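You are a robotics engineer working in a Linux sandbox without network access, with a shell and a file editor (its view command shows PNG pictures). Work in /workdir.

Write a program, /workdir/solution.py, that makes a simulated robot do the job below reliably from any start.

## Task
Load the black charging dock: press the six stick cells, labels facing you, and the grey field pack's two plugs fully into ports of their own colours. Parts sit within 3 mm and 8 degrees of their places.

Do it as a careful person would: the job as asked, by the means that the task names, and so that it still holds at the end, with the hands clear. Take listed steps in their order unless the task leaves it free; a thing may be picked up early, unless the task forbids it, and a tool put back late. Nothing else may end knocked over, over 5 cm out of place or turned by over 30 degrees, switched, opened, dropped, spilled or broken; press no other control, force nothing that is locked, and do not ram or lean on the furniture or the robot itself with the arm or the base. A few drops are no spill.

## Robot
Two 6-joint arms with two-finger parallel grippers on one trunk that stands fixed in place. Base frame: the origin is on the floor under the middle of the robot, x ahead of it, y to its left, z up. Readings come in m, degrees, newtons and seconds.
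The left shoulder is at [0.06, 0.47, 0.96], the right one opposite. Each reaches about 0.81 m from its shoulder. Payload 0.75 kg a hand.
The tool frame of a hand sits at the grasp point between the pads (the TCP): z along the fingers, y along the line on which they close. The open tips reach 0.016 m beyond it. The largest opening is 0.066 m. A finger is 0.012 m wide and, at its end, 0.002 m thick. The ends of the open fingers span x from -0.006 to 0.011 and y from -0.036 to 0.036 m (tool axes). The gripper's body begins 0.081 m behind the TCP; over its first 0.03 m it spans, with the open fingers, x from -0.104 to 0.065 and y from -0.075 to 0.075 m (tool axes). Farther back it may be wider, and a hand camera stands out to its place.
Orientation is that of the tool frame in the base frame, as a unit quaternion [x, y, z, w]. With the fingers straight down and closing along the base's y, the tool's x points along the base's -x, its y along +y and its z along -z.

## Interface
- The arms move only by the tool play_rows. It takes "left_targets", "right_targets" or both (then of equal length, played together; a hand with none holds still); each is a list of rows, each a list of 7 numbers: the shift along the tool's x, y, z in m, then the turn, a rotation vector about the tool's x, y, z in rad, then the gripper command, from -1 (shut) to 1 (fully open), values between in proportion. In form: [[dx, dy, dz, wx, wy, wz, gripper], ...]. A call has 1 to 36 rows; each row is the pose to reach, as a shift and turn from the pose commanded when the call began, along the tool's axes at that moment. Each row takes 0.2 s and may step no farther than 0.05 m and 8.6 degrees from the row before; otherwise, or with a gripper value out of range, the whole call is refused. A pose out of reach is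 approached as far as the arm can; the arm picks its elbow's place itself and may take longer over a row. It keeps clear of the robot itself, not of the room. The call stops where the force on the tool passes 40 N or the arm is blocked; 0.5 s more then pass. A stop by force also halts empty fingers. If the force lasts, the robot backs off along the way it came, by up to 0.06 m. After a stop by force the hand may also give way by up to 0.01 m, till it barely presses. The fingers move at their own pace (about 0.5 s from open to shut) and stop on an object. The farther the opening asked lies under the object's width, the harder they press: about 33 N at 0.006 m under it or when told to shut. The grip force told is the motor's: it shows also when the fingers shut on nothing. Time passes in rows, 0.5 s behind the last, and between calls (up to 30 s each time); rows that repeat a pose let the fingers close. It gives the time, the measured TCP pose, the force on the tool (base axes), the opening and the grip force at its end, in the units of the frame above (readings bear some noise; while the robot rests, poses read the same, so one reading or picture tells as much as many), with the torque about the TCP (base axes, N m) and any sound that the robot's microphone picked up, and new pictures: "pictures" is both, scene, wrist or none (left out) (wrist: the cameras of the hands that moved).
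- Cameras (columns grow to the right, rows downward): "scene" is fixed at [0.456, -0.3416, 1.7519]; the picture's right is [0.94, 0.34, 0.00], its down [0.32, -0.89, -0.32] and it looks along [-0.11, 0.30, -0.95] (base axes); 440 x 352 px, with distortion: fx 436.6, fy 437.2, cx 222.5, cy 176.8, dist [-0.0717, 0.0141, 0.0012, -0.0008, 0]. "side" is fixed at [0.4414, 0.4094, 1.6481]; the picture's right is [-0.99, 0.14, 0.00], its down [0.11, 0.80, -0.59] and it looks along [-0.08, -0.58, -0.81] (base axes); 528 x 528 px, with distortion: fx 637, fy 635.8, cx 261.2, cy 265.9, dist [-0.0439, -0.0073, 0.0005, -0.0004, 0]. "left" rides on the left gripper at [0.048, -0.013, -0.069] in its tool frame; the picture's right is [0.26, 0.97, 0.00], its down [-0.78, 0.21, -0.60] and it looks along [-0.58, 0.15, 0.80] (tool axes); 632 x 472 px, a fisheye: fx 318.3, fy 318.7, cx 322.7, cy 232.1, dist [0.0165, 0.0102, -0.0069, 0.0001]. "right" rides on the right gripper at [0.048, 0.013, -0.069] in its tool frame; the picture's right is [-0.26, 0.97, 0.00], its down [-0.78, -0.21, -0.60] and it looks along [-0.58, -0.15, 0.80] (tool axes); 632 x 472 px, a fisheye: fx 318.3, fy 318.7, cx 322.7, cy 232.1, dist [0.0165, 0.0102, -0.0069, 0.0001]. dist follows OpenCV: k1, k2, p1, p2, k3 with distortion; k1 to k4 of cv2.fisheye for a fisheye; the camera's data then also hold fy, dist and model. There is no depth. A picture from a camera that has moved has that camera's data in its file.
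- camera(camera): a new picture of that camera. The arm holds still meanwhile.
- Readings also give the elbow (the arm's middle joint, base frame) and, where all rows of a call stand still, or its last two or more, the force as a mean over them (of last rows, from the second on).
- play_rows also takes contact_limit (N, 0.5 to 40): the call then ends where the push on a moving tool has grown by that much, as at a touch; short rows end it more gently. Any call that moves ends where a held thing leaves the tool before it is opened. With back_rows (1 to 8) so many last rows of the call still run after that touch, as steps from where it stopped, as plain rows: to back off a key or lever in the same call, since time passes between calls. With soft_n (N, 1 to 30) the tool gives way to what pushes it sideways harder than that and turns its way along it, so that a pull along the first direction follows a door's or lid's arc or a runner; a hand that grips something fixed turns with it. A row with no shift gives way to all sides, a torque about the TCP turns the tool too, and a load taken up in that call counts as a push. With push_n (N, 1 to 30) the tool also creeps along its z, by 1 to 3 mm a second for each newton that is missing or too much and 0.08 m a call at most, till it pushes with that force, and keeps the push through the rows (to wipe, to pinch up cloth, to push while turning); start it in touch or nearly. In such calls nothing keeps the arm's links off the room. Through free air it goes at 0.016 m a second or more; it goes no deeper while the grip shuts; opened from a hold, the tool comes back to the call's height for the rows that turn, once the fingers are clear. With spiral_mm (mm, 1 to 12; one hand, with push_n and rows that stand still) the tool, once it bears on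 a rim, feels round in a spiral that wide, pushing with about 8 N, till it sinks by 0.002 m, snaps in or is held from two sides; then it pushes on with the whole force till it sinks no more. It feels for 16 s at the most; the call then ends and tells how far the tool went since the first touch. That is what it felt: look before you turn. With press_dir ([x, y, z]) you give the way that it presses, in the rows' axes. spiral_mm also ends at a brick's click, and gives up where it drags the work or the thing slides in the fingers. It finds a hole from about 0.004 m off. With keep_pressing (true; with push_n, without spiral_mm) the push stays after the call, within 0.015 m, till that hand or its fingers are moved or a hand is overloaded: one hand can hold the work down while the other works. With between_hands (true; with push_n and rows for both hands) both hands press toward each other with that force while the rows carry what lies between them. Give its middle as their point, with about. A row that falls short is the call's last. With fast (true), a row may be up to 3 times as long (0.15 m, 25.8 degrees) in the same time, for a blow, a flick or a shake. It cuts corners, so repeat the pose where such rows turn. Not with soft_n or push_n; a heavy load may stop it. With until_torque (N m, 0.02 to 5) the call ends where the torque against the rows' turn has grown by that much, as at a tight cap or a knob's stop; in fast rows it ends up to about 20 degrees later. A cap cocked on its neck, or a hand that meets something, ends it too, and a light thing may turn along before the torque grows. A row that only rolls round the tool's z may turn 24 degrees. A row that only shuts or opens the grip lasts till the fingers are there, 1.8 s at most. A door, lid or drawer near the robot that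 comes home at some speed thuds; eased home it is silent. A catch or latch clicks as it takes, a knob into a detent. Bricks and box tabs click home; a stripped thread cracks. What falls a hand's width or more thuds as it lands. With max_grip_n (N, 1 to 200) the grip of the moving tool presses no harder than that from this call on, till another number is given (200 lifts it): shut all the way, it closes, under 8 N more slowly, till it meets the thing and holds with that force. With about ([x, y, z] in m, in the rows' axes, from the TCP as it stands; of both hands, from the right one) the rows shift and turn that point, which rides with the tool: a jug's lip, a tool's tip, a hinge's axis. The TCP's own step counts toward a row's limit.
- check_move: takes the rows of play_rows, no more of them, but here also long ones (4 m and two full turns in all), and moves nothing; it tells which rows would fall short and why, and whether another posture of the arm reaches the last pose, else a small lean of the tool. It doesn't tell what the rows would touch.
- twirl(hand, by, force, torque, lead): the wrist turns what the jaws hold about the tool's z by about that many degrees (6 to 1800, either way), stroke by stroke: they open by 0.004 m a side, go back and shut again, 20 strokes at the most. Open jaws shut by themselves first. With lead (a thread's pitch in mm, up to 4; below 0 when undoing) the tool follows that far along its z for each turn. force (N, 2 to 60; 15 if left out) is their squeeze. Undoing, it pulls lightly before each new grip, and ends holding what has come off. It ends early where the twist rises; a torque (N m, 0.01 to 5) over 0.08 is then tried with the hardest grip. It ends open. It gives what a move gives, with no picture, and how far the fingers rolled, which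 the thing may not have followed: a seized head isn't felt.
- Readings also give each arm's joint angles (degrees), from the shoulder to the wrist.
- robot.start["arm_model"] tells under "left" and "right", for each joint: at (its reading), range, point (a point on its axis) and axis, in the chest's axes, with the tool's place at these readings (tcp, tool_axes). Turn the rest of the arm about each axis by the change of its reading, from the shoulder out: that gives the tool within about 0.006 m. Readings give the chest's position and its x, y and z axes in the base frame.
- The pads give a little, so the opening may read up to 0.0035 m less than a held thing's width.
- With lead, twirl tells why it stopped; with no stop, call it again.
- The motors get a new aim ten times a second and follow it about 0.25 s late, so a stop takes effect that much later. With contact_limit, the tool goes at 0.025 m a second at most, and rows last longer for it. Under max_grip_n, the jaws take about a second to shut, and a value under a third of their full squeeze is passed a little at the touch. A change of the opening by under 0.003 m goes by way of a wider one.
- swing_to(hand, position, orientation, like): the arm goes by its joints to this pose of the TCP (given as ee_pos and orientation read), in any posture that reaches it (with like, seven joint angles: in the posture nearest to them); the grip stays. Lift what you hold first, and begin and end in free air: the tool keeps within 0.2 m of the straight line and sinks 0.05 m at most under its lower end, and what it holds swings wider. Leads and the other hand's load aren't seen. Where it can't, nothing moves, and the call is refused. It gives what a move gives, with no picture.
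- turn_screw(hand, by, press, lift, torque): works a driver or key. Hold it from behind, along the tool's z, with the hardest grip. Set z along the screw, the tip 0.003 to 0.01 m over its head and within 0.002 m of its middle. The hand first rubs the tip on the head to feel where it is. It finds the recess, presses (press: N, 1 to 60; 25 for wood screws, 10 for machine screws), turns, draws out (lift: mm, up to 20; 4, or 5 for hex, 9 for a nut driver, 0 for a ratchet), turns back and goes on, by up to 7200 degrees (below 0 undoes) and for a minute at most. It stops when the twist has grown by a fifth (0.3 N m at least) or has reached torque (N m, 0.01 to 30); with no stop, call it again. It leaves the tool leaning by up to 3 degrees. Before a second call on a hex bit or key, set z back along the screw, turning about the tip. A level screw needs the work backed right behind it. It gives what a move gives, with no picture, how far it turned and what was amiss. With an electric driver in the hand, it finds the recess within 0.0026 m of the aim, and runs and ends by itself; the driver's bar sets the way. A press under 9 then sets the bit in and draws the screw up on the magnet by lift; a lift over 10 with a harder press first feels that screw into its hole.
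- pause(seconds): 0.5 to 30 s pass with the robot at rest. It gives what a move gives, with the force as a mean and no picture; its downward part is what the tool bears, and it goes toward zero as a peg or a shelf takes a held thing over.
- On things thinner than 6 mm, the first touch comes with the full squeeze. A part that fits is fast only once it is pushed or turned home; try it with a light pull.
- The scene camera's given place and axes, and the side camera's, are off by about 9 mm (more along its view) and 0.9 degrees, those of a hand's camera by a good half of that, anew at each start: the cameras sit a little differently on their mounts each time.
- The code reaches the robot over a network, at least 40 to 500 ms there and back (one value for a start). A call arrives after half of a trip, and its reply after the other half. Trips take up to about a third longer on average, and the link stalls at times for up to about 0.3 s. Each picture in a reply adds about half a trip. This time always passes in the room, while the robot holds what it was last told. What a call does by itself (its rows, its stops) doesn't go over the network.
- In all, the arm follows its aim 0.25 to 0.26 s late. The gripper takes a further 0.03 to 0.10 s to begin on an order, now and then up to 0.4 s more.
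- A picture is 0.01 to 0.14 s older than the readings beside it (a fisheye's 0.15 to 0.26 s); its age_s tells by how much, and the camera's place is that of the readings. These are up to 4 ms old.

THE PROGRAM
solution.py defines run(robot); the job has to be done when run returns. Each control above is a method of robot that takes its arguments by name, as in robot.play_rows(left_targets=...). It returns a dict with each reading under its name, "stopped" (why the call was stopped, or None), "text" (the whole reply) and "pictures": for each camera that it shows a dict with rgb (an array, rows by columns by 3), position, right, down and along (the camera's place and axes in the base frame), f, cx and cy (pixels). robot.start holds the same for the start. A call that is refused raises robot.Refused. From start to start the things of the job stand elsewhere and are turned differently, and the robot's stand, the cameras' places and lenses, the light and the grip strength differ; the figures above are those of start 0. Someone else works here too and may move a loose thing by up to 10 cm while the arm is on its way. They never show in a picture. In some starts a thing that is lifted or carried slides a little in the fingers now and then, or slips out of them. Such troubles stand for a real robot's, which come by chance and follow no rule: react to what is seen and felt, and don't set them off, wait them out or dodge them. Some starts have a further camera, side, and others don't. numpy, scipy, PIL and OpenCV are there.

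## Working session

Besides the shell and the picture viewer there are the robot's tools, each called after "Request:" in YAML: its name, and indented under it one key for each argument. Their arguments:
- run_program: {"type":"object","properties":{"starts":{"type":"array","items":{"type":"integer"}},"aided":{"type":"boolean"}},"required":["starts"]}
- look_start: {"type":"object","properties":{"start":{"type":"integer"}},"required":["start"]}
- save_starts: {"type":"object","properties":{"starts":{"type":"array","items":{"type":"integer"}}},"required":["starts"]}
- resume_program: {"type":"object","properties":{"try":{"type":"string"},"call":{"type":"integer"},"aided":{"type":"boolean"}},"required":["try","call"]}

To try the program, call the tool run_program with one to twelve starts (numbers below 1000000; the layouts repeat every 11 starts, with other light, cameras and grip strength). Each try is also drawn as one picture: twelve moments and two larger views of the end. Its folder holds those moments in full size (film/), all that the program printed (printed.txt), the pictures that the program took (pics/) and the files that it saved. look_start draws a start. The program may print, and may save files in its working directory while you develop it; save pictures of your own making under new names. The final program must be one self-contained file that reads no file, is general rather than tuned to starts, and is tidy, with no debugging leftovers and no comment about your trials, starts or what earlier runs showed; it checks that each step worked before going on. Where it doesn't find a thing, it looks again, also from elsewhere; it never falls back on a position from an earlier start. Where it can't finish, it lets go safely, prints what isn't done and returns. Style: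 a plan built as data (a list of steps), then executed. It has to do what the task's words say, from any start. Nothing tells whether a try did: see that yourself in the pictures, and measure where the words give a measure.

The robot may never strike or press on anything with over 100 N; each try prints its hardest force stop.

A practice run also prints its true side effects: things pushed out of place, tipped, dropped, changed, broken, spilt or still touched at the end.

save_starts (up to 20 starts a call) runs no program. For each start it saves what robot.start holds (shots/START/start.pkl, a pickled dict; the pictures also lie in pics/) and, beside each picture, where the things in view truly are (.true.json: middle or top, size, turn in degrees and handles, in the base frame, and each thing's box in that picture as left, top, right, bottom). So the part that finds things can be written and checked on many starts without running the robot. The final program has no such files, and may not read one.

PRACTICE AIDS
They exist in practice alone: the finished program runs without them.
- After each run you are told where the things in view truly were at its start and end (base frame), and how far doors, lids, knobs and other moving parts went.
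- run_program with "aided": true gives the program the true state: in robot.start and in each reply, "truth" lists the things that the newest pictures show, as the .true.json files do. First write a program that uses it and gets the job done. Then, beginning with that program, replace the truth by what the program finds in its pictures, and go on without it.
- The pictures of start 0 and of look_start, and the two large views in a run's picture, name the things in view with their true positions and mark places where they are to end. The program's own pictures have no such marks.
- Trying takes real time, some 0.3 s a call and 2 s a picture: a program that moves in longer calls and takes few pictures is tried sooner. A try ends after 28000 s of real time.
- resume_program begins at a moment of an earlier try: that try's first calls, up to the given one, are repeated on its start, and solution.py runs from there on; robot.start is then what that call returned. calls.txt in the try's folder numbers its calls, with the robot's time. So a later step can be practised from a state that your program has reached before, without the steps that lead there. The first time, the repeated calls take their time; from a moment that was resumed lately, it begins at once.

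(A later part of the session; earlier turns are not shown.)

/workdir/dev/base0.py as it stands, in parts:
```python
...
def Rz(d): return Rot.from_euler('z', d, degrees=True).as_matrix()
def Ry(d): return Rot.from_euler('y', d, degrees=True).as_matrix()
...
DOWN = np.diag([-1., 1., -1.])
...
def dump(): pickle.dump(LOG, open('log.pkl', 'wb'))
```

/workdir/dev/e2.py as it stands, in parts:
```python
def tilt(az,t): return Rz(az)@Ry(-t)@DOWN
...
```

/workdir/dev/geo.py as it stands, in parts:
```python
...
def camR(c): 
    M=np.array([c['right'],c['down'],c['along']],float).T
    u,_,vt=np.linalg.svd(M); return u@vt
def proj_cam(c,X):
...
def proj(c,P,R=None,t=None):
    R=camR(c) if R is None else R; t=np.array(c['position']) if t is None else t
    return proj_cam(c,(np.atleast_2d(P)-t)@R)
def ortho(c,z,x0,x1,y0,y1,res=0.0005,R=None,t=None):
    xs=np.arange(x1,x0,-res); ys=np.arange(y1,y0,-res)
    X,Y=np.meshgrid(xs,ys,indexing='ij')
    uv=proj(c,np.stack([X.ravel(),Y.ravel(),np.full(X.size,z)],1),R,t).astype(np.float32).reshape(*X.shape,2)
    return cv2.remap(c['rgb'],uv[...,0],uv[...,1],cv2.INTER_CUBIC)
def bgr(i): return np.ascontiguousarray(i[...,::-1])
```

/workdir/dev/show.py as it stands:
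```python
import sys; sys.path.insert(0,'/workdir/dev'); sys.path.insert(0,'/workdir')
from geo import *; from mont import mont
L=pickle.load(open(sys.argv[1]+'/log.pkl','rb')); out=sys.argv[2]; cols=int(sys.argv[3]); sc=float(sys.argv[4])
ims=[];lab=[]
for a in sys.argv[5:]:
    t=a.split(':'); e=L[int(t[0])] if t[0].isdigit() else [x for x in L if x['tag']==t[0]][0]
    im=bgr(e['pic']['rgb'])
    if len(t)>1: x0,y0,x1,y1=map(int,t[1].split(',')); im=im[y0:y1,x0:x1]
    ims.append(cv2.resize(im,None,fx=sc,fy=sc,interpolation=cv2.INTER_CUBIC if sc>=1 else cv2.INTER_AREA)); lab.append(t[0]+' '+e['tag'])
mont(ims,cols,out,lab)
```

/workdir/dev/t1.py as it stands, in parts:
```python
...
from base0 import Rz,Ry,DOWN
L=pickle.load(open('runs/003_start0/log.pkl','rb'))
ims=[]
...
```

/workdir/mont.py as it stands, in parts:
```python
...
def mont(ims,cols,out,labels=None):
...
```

View /workdir/v/a.png

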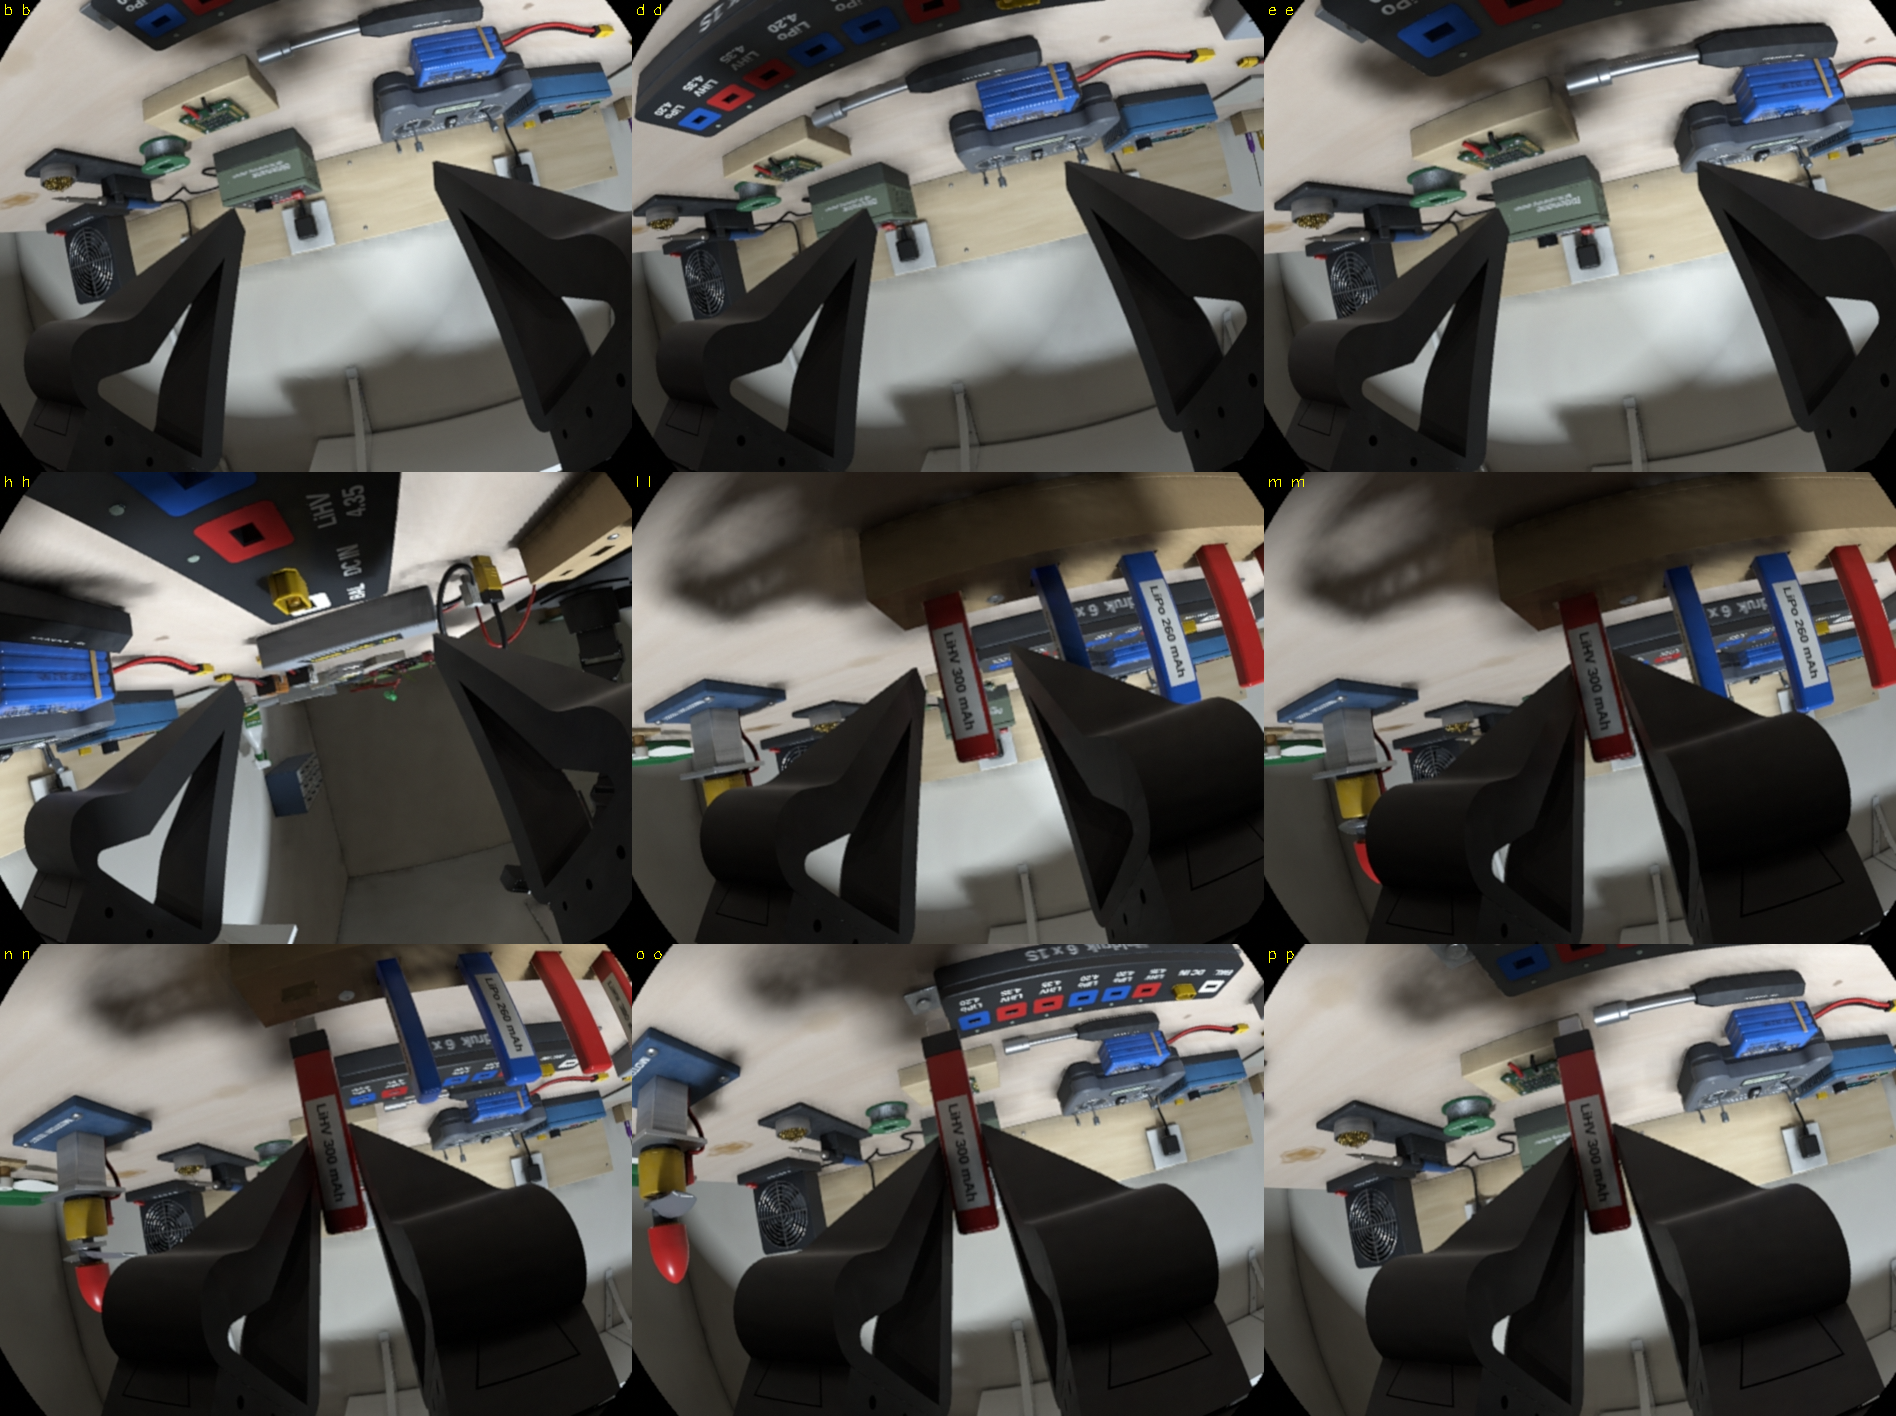

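View /workdir/v/b.png

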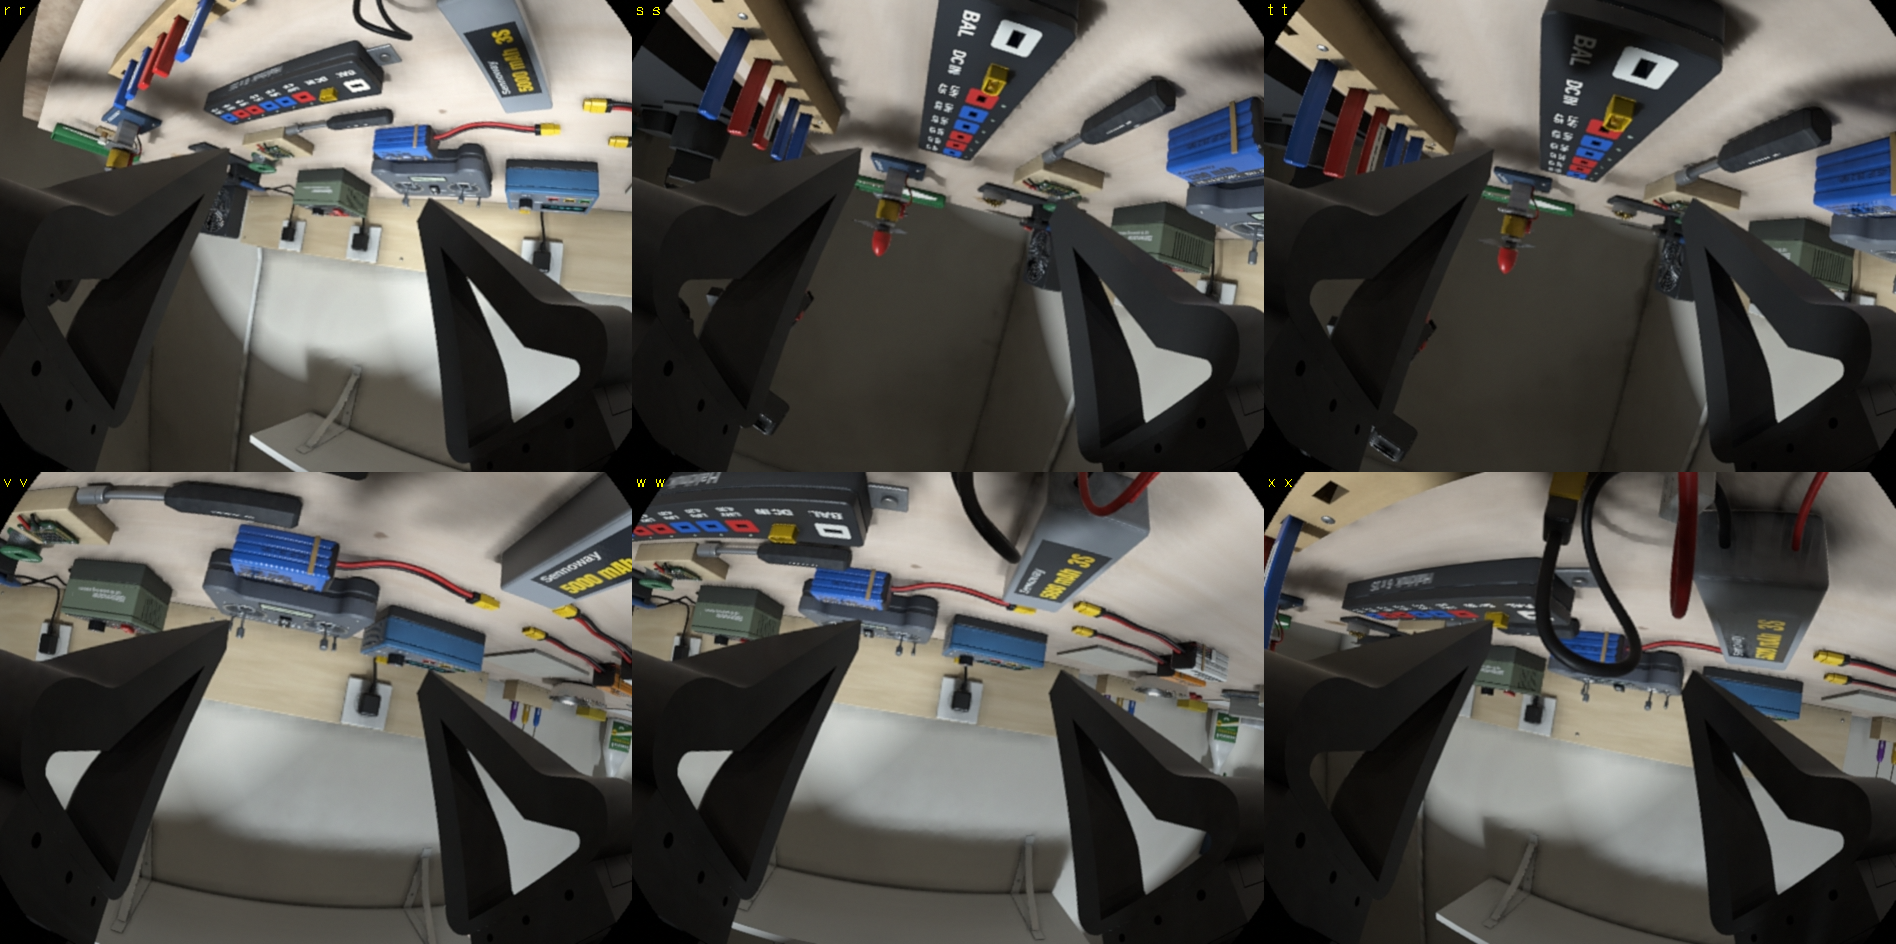

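```bash
cd /workdir; python3 dev/show.py runs/004_start0 v/a.png 3 4 h:180,10,340,160 t:300,30,460,180 h:420,60,580,210 p:240,0,400,150 n:240,0,400,150 s:310,0,470,150
```

```text
(no output)
```

View /workdir/v/a.png

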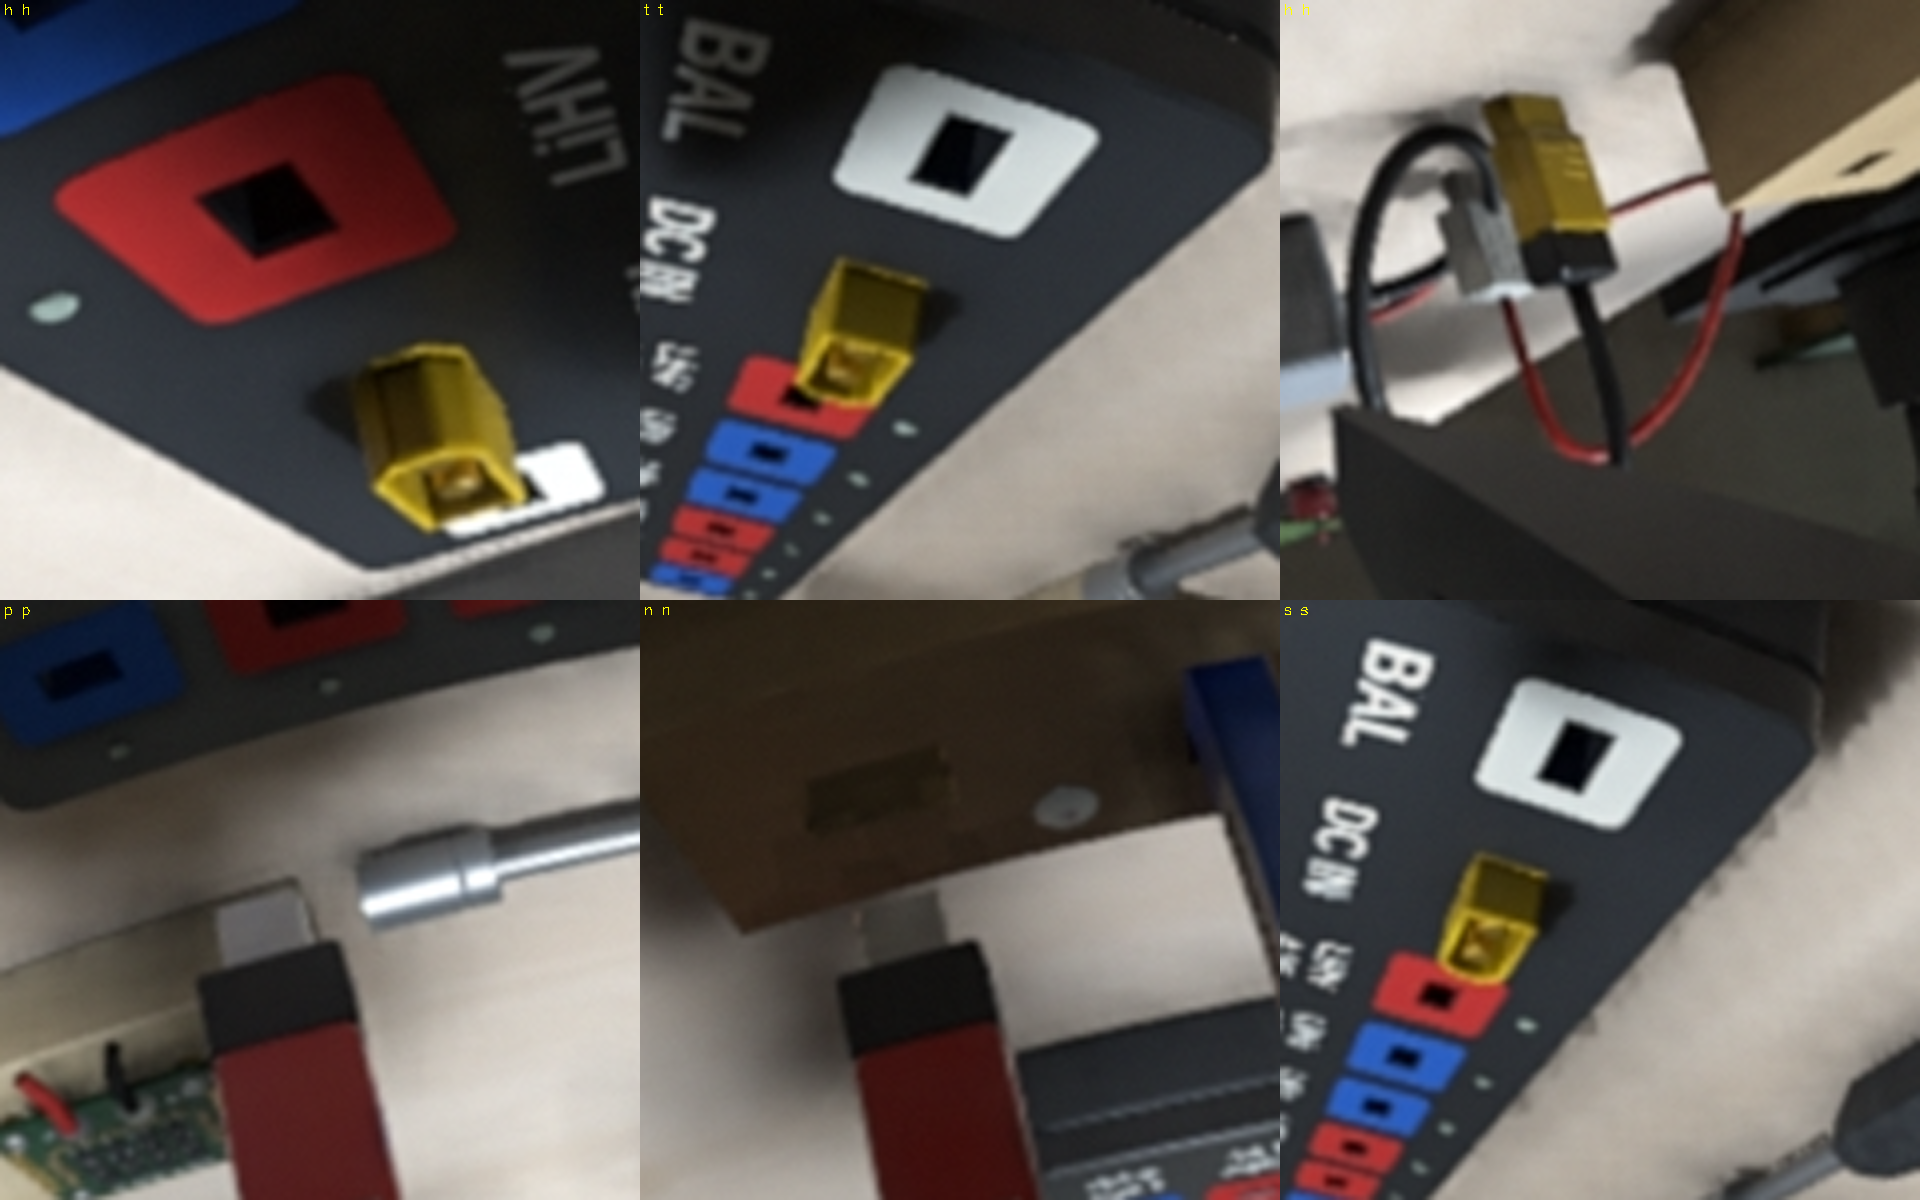

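```bash
cd /workdir
cat > dev/t2.py <<'E'
import sys; sys.path.insert(0,'/workdir/dev'); sys.path.insert(0,'/workdir')
from geo import *; from mont import mont
L=pickle.load(open('runs/004_start0/log.pkl','rb'))+pickle.load(open('runs/003_start0/log.pkl','rb'))
ims=[]
def grid(im,x0,x1,y0,y1,res):
    im=im.copy()
    for y in np.arange(np.ceil(y0*100),y1*100):
        u=int(round((y1-y/100)/res)); cv2.line(im,(u,0),(u,8),(0,255,0),1); cv2.putText(im,'%d'%y,(u-8,20),0,0.4,(0,255,0),1)
    for x in np.arange(np.ceil(x0*100),x1*100):
        v=int(round((x1-x/100)/res)); cv2.line(im,(0,v),(8,v),(0,255,0),1); cv2.putText(im,'%d'%x,(10,v+4),0,0.4,(0,255,0),1)
    return im
for i,z in ((0,0.898),(10,0.898)):
    e=L[i]
    b=(0.51,0.61,-0.22,0.07,0.00016)
    ims.append(grid(bgr(ortho(e['pic'],z,*b)),*b))
e=[x for x in L[27:] if x['tag']=='a'][0]
b=(0.39,0.49,-0.23,0.06,0.00016)
ims.append(grid(bgr(ortho(e['pic'],0.888,*b)),*b))
mont(ims,1,'v/a.png')
print(L[3]['pic']['rgb'][20:40,200]); print(len(L))
E
python3 dev/t2.py
```

```text
[[26 26 26]
 [40 40 39]
 [53 54 52]
 [60 61 59]
 [56 57 55]
 [45 46 45]
 [34 36 35]
 [27 28 29]
 [24 25 26]
 [23 24 24]
 [25 26 26]
 [25 25 26]
 [24 25 26]
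 [24 25 26]
 [39 41 42]
 [63 65 66]
 [62 64 65]
 [50 52 52]
 [56 59 59]
 [75 78 78]]
49
```

View /workdir/v/a.png

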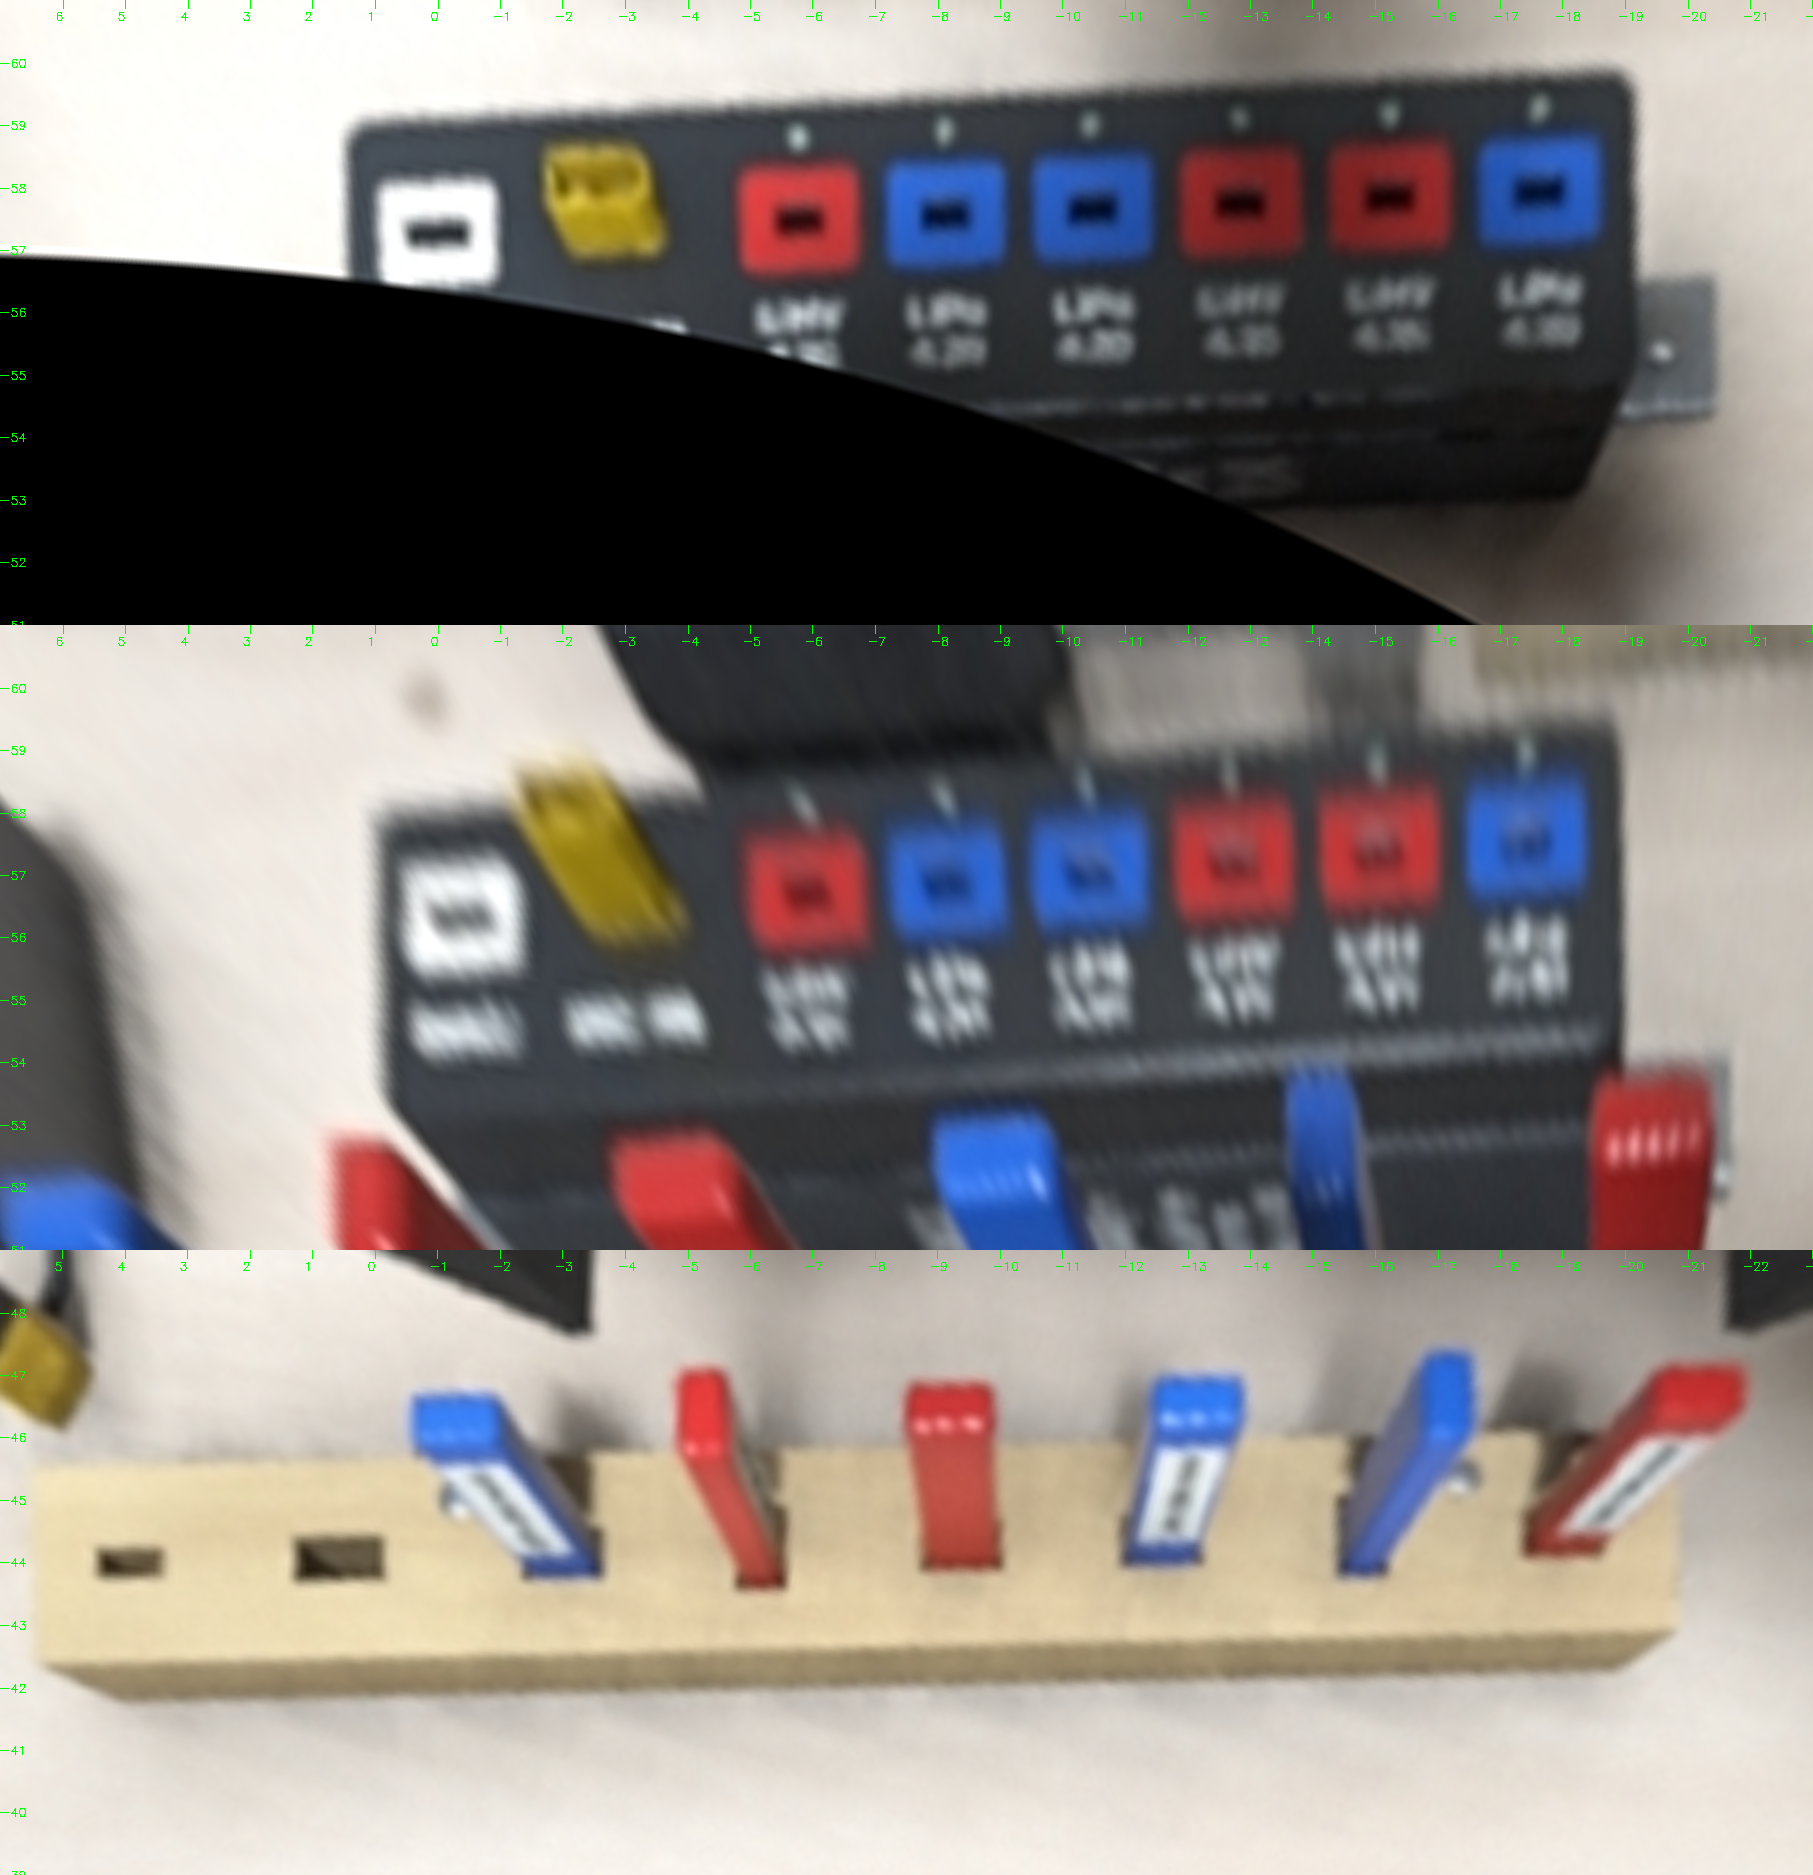

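```bash
cd /workdir; cat > dev/ba.py <<'E'
import sys; sys.path.insert(0,'/workdir/dev'); sys.path.insert(0,'/workdir')
from geo import *; from mont import mont
from scipy.ndimage import map_coordinates
from scipy.optimize import least_squares
np.set_printoptions(precision=2,suppress=True,linewidth=160)
G0=dict(dx=133.,dy=14.,dz=32.,pitch=23.,pw=18.,ph=17.,hw=7.4,hh=4.2,by=171.,bw=18.,bh=17.,bhw=10.,bhh=4.4,back=18.,front=-30.,e0=-14.,e1=185.,
        rz=21.,rx0=-16.,rx1=16.,ry0=-16.,ry1=240.,s1y=192.,s1w=13.5,s1h=6.8,s2y=224.,s2w=10.,s2h=4.4,cw=12.,ct=7.,bias=0.)
RED,BLUE,LUM,WOOD=(1,-.2,-.2),(-.2,0,1),(.33,.34,.33),(1.5,.8,-2.6)
def model(g):
    E=[]
    def seg(a,b,out,w,n,nrm=None,trim=0.15,k=0):
        a,b=np.array(a,float),np.array(b,float)
        for s in np.linspace(trim,1-trim,n): E.append([*(a+(b-a)*s),*((b-a)/np.linalg.norm(b-a)),*out,*w,*(nrm or (0,0,1,0,0,1)),k])
    def rect(c,hx,hy,w,n,trim,k=0):
        x,y,z=c
        for s in(-1,1):
            seg((x+s*hx,y-hy,z),(x+s*hx,y+hy,z),(s,0,0),w,n,trim=trim,k=k); seg((x-hx,y+s*hy,z),(x+hx,y+s*hy,z),(0,s,0),w,n,trim=trim,k=k)
    X,Y,Z=g['dx'],g['dy'],g['dz']
    for i,c in enumerate((BLUE,RED,RED,BLUE,BLUE,RED)):
        rect((X,Y+i*g['pitch'],Z),g['ph']/2,g['pw']/2,c,4,.2); rect((X,Y+i*g['pitch'],Z),g['hh']/2,g['hw']/2,-np.array(c),2,.35)
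    rect((X,Y+g['by'],Z),g['bh']/2,g['bw']/2,LUM,4,.2); rect((X,Y+g['by'],Z),g['bhh']/2,g['bhw']/2,-np.array(LUM),2,.35)
    D=-np.array(LUM)
    xb,xf,y0,y1=X+g['back'],X+g['front'],Y+g['e0'],Y+g['e1']
    # silhouette edges: first normal must face the camera, second must face away
    seg((xb,y0,Z),(xb,y1,Z),(1,0,0),D,24,(0,0,1,-1,0,0),.04,1)
    seg((xf,y0,Z),(xf,y1,Z),(-1,0,0),D,24,(0,0,1,1,0,0),.04,1)
    seg((xf,y0,Z),(xb,y0,Z),(0,-1,0),D,6,(0,0,1,0,1,0),.15,1)
    seg((xf,y1,Z),(xb,y1,Z),(0,1,0),D,6,(0,0,1,0,-1,0),.15,1)
    seg((xf,y0,0),(xf,y1,0),(0,0,-1),D,24,(-1,0,0,-1,0,0),.04,2)
    a,b,c,d,z=g['rx0'],g['rx1'],g['ry0'],g['ry1'],g['rz']
    seg((b,c,z),(b,d,z),(1,0,0),WOOD,24,(0,0,1,-1,0,0),.02,3)
    seg((a,c,z),(a,d,z),(-1,0,0),WOOD,24,(0,0,1,1,0,0),.02,3)
    seg((a,c,z),(b,c,z),(0,-1,0),WOOD,5,(0,0,1,0,1,0),.1,3)
    seg((a,d,z),(b,d,z),(0,1,0),WOOD,5,(0,0,1,0,-1,0),.1,3)
    seg((a,c,0),(a,d,0),(0,0,-1),WOOD,24,(-1,0,0,-1,0,0),.02,3)
    seg((a,c,z),(a,d,z),(-1,0,-1),LUM,24,(0,0,1,-1,0,0),.02,3)
    rect((0,g['s1y'],z),g['s1h']/2,g['s1w']/2,D,3,.25,4); rect((0,g['s2y'],z),g['s2h']/2,g['s2w']/2,D,3,.25,4)
    for i,(col,yaw) in enumerate(((1,90),(0,0),(0,90),(1,90),(1,0),(0,90))):
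        hx,hy=(g['ct']/2,g['cw']/2) if yaw else (g['cw']/2,g['ct']/2); w=(1.2,-1.2,0) if col else (-1.2,0,1.2)
        if i==0 and SKIP0: continue
        for sx in(-1,1):
            for sy in(-1,1):
                p=(sx*hx,32*i+sy*hy)
                seg((*p,z),(*p,72),(0,sy,0),w,6,(sx,0,0,0,-sy,0),.12,5); seg((*p,z),(*p,72),(sx,0,0),w,6,(0,sy,0,-sx,0,0),.12,5)
            seg((sx*hx,32*i-hy,72),(sx*hx,32*i+hy,72),(sx,0,0),w,2,(0,0,1,-sx,0,0),.35,5)
            seg((-hx,32*i+sx*hy,72),(hx,32*i+sx*hy,72),(0,sx,0),w,2,(0,0,1,0,-sx,0),.35,5)
    E=np.array(E); E[:,:3]=E[:,:3]/1000+ORG
    return E
ORG=np.array([0.435,-0.19,0.868]); SKIP0=False
def fingers(c,w,hand):
    m=np.zeros(c['rgb'].shape[:2],np.uint8); s=1 if hand=='left' else -1
    C=np.array([0.048,-0.013*s,-0.069]); Rc=np.array([[.26*s,.97,0],[-.78,.21*s,-.6],[-.58,.15*s,.8]]).T
    for sg in(-1,1):
        V=np.array([[x,sg*(w/2+y),z] for z,xa,xb,ya,yb in((0.018,-.008,.008,-.001,.004),(-.02,-.016,.016,-.001,.02),(-.04,-.02,.025,-.001,.035),(-.065,-.03,.03,-.001,.04)) for x in(xa,xb) for y in(ya,yb)])
        Q=np.array([a+(b-a)*t for a in V for b in V for t in(0,.25,.5)])
        cv2.fillConvexPoly(m,cv2.convexHull(proj_cam(c,(Q-C)@Rc).astype(np.int32)),1)
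    return m
def geom(c,E,R,t):
    P=E[:,:3]; uv=proj(c,P,R,t); d=proj(c,P+1e-4*E[:,3:6],R,t)-uv; o=proj(c,P+1e-4*E[:,6:9],R,t)-uv
    n=np.c_[d[:,1],-d[:,0]]; n/=np.linalg.norm(n,axis=1)[:,None]+1e-12; n*=np.sign((n*o).sum(1))[:,None]
    v=t-P; v/=np.linalg.norm(v,axis=1)[:,None]
    ok=((v*E[:,12:15]).sum(1)>0.12)&((v*E[:,15:18]).sum(1)>0.03)&(uv[:,0]>4)&(uv[:,0]<627)&(uv[:,1]>4)&(uv[:,1]<467)&(np.hypot(uv[:,0]-c['cx'],uv[:,1]-c['cy'])<345)
    ok[ok]&=c['mask'][uv[ok,1].astype(int),uv[ok,0].astype(int)]==0
    return uv,n,ok
def samp(im,pts): 
    p=pts.astype(np.float32); return cv2.remap(im,p[...,0],p[...,1],cv2.INTER_LINEAR,borderMode=cv2.BORDER_REPLICATE)
def match(c,E,R,t,r):
    uv,n,ok=geom(c,E,R,t); idx=np.where(ok)[0]
    if len(idx)==0: return idx,uv[idx],n[idx],np.zeros(0)
    uv,n=uv[idx],n[idx]; s=np.arange(-r-1,r+1.01,0.5); tg=np.c_[-n[:,1],n[:,0]]
    pr=sum(samp(c['im'],uv[:,None]+s[None,:,None]*n[:,None]+k*tg[:,None]) for k in(-1,0,1))/3
    f=(pr*E[idx,None,9:12]).sum(2); g=(f[:,:-2]-f[:,2:]); lvl=pr.max(2).max(1)+15
    sc=g[:,1:-1]*np.exp(-0.5*(s[2:-2]/(r+.5))**2); k=sc.argmax(1)+1; i=np.arange(len(k))
    a,b,d=g[i,k-1],g[i,k],g[i,k+1]; good=(b>=a)&(b>=d)&(b/lvl>0.05)
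    off=s[k+1]+0.25*(a-d)/np.minimum(a-2*b+d,-1e-6)
    return idx[good],(uv+off[:,None]*n)[good],n[good],(b/lvl)[good]
def pose(x,R0,t0): return Rot.from_rotvec(x[:3]).as_matrix()@R0,t0+x[3:]
def coarse(c,E,R,t,rad=30):
    uv,n,ok=geom(c,E,R,t); uv,n,W=uv[ok],n[ok],E[ok,9:12]
    li=cv2.GaussianBlur(c['im'],(0,0),1.5); nr=li.max(2,keepdims=True); nr=cv2.dilate(nr,np.ones((5,5)))[...,None]+15
    gx,gy=cv2.Sobel(li,-1,1,0)/8/nr,cv2.Sobel(li,-1,0,1)/8/nr
    best=(-1,0,0)
    for roll in np.radians((-3,-1.5,0,1.5,3)):
      for a in np.arange(-rad,rad+1,2)/318:
        for b in np.arange(-rad,rad+1,2)/318:
            Q=R@Rot.from_rotvec([a,b,roll]).as_matrix(); p=proj(c,E[ok,:3],Q,t)[None]
            s=-((samp(gx,p)[0]*n[:,:1]+samp(gy,p)[0]*n[:,1:])*W).sum(1); s=np.clip(s,-.06,.06).sum()
            if s>best[0]: best=(s,Q)
    return best[1]
def fit(c,E,R,t,R0,t0,radii=(6,4,3,2,2)):
    for r in radii:
        idx,q,n,w=match(c,E,R,t,r)
        def res(x):
            Q,u=pose(x,R,t); e=((proj(c,E[idx,:3],Q,u)-q)*n).sum(1)/(0.15*r)
            e=np.sign(e)*np.sqrt(np.log1p(e*e))
            return np.r_[e,Rot.from_matrix(Q@R0.T).as_rotvec()/0.05,(u-t0)/0.01]
        x=least_squares(res,np.zeros(6),x_scale=[1,1,1,.1,.1,.1],method='lm').x; R,t=pose(x,R,t)
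    e=((proj(c,E[idx,:3],R,t)-q)*n).sum(1)
    return R,t,(np.abs(e)<0.7).sum(),geom(c,E,R,t)[2].sum(),np.median(np.abs(e))
def draw(c,E,R,t,sc=1):
    im=cv2.resize(bgr(c['rgb']),None,fx=sc,fy=sc,interpolation=cv2.INTER_CUBIC); uv,n,ok=geom(c,E,R,t)
    for p in uv[ok]: cv2.circle(im,tuple(np.round((p+.5)*sc-.5).astype(int)),1,(0,255,0),-1)
    cs,_=cv2.findContours(cv2.resize(c['mask'],None,fx=sc,fy=sc),0,1); cv2.drawContours(im,cs,-1,(255,0,255),1)
    return im
def prep(e):
    c=e['pic']; c['im']=c['rgb'].astype(np.float32); c['mask']=fingers(c,e['read'][e['hand']+'_width'],e['hand']); return c
if __name__=='__main__':
    A=pickle.load(open('runs/004_start0/log.pkl','rb')); B=pickle.load(open('runs/003_start0/log.pkl','rb'))
    L=[e for e in A if e['tag'] in 'a a2 c f g h i j k r s t w'.split()]+[e for e in B if e['tag'] in 'a b c e f h i j k l n o p'.split()]
    E=model(G0); out=[];ims=[]
    for e in L:
        c=prep(e); R0,t0=camR(c),np.array(c['position'])
        R=coarse(c,E,R0,t0,24); R,t,n,N,m=fit(c,E,R,t0,R0,t0,(8,6,4,3,2))
        print(e['tag'],n,N,round(m,2),np.degrees(Rot.from_matrix(R@R0.T).as_rotvec()),(t-t0)*1e3)
        out.append((e,R,t)); ims.append(draw(c,E,R,t))
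    pickle.dump(out,open('v/ba0.pkl','wb')); mont([ims[i] for i in (0,1,4,6,7,9,13,14,18)],3,'v/a.png')
E
time python3 dev/ba.py
```

```text
a 158 198 0.22 [ 0.34 -0.87 -1.86] [-5.48  3.42 -7.22]
a2 183 244 0.16 [ 1.3   0.04 -1.09] [-1.29 -2.06 -2.25]
c 89 156 0.24 [ 1.47  0.38 -0.77] [-6.17 -4.96  2.37]
f 125 206 0.18 [ 1.02 -0.36 -1.6 ] [-5.46 -6.33  1.22]
g 63 147 0.28 [ 0.94 -2.74 -0.87] [-5.5  -6.75 -0.38]
h 40 163 0.26 [-0.07 -3.2  -0.02] [-3.35 -5.32  3.53]
i 111 220 0.29 [-0.06 -2.58 -0.74] [-5.73 -5.78 -0.62]
j 179 293 0.16 [ 1.31 -0.01 -1.07] [ 0.19  0.72 -1.52]
k 52 229 0.13 [ 1.45 -1.04 -1.35] [ 0.1   1.23 -4.15]
r 189 356 0.15 [ 3.19 -0.55 -0.25] [ -4.83 -17.41   1.98]
s 146 318 0.37 [ 4.3   1.14 -0.34] [-9.46 -2.91  2.05]
t 94 291 0.44 [ 2.89  1.1  -1.66] [-4.45 -3.16  2.86]
w 111 131 0.17 [ 1.   -3.33 -1.32] [  7.59 -16.16   1.49]
a 177 376 0.21 [ 0.59 -2.19 -1.18] [-10.32  -3.38  -7.21]
b 164 283 0.16 [ 0.28 -0.68 -2.13] [0.18 1.22 0.96]
c 107 267 0.34 [-1.1  -2.51 -2.86] [-10.57   5.09  -2.1 ]
e 80 165 0.18 [ 0.02 -4.05 -2.03] [-12.62  -0.41  -2.22]
f 94 222 0.43 [ 0.35 -1.38 -1.8 ] [-8.62 -2.24  3.41]
h 164 286 0.31 [-0.22 -2.76 -1.13] [-8.38 -2.25  1.63]
i 148 239 0.22 [-0.88 -3.39 -2.01] [-12.33  -2.22   8.62]
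j 118 237 0.35 [ 0.45 -1.85 -1.14] [-4.78 -6.07  2.63]
k 131 278 0.29 [-1.42 -0.45 -0.68] [-0.53 -0.04  4.41]
l 99 234 0.31 [-1.    0.5  -1.41] [ 0.95 -4.02 11.43]
n 60 117 0.17 [1.79 1.8  1.  ] [  2.95  -0.74 -14.25]
o 32 57 0.12 [ 1.19  1.11 -0.05] [ 8.34 -9.81  4.55]
p 162 293 0.31 [ 3.15 -4.41  0.13] [-9.45 -8.67  3.38]
real	0m13.049s
user	0m12.329s
sys	0m0.829s
```

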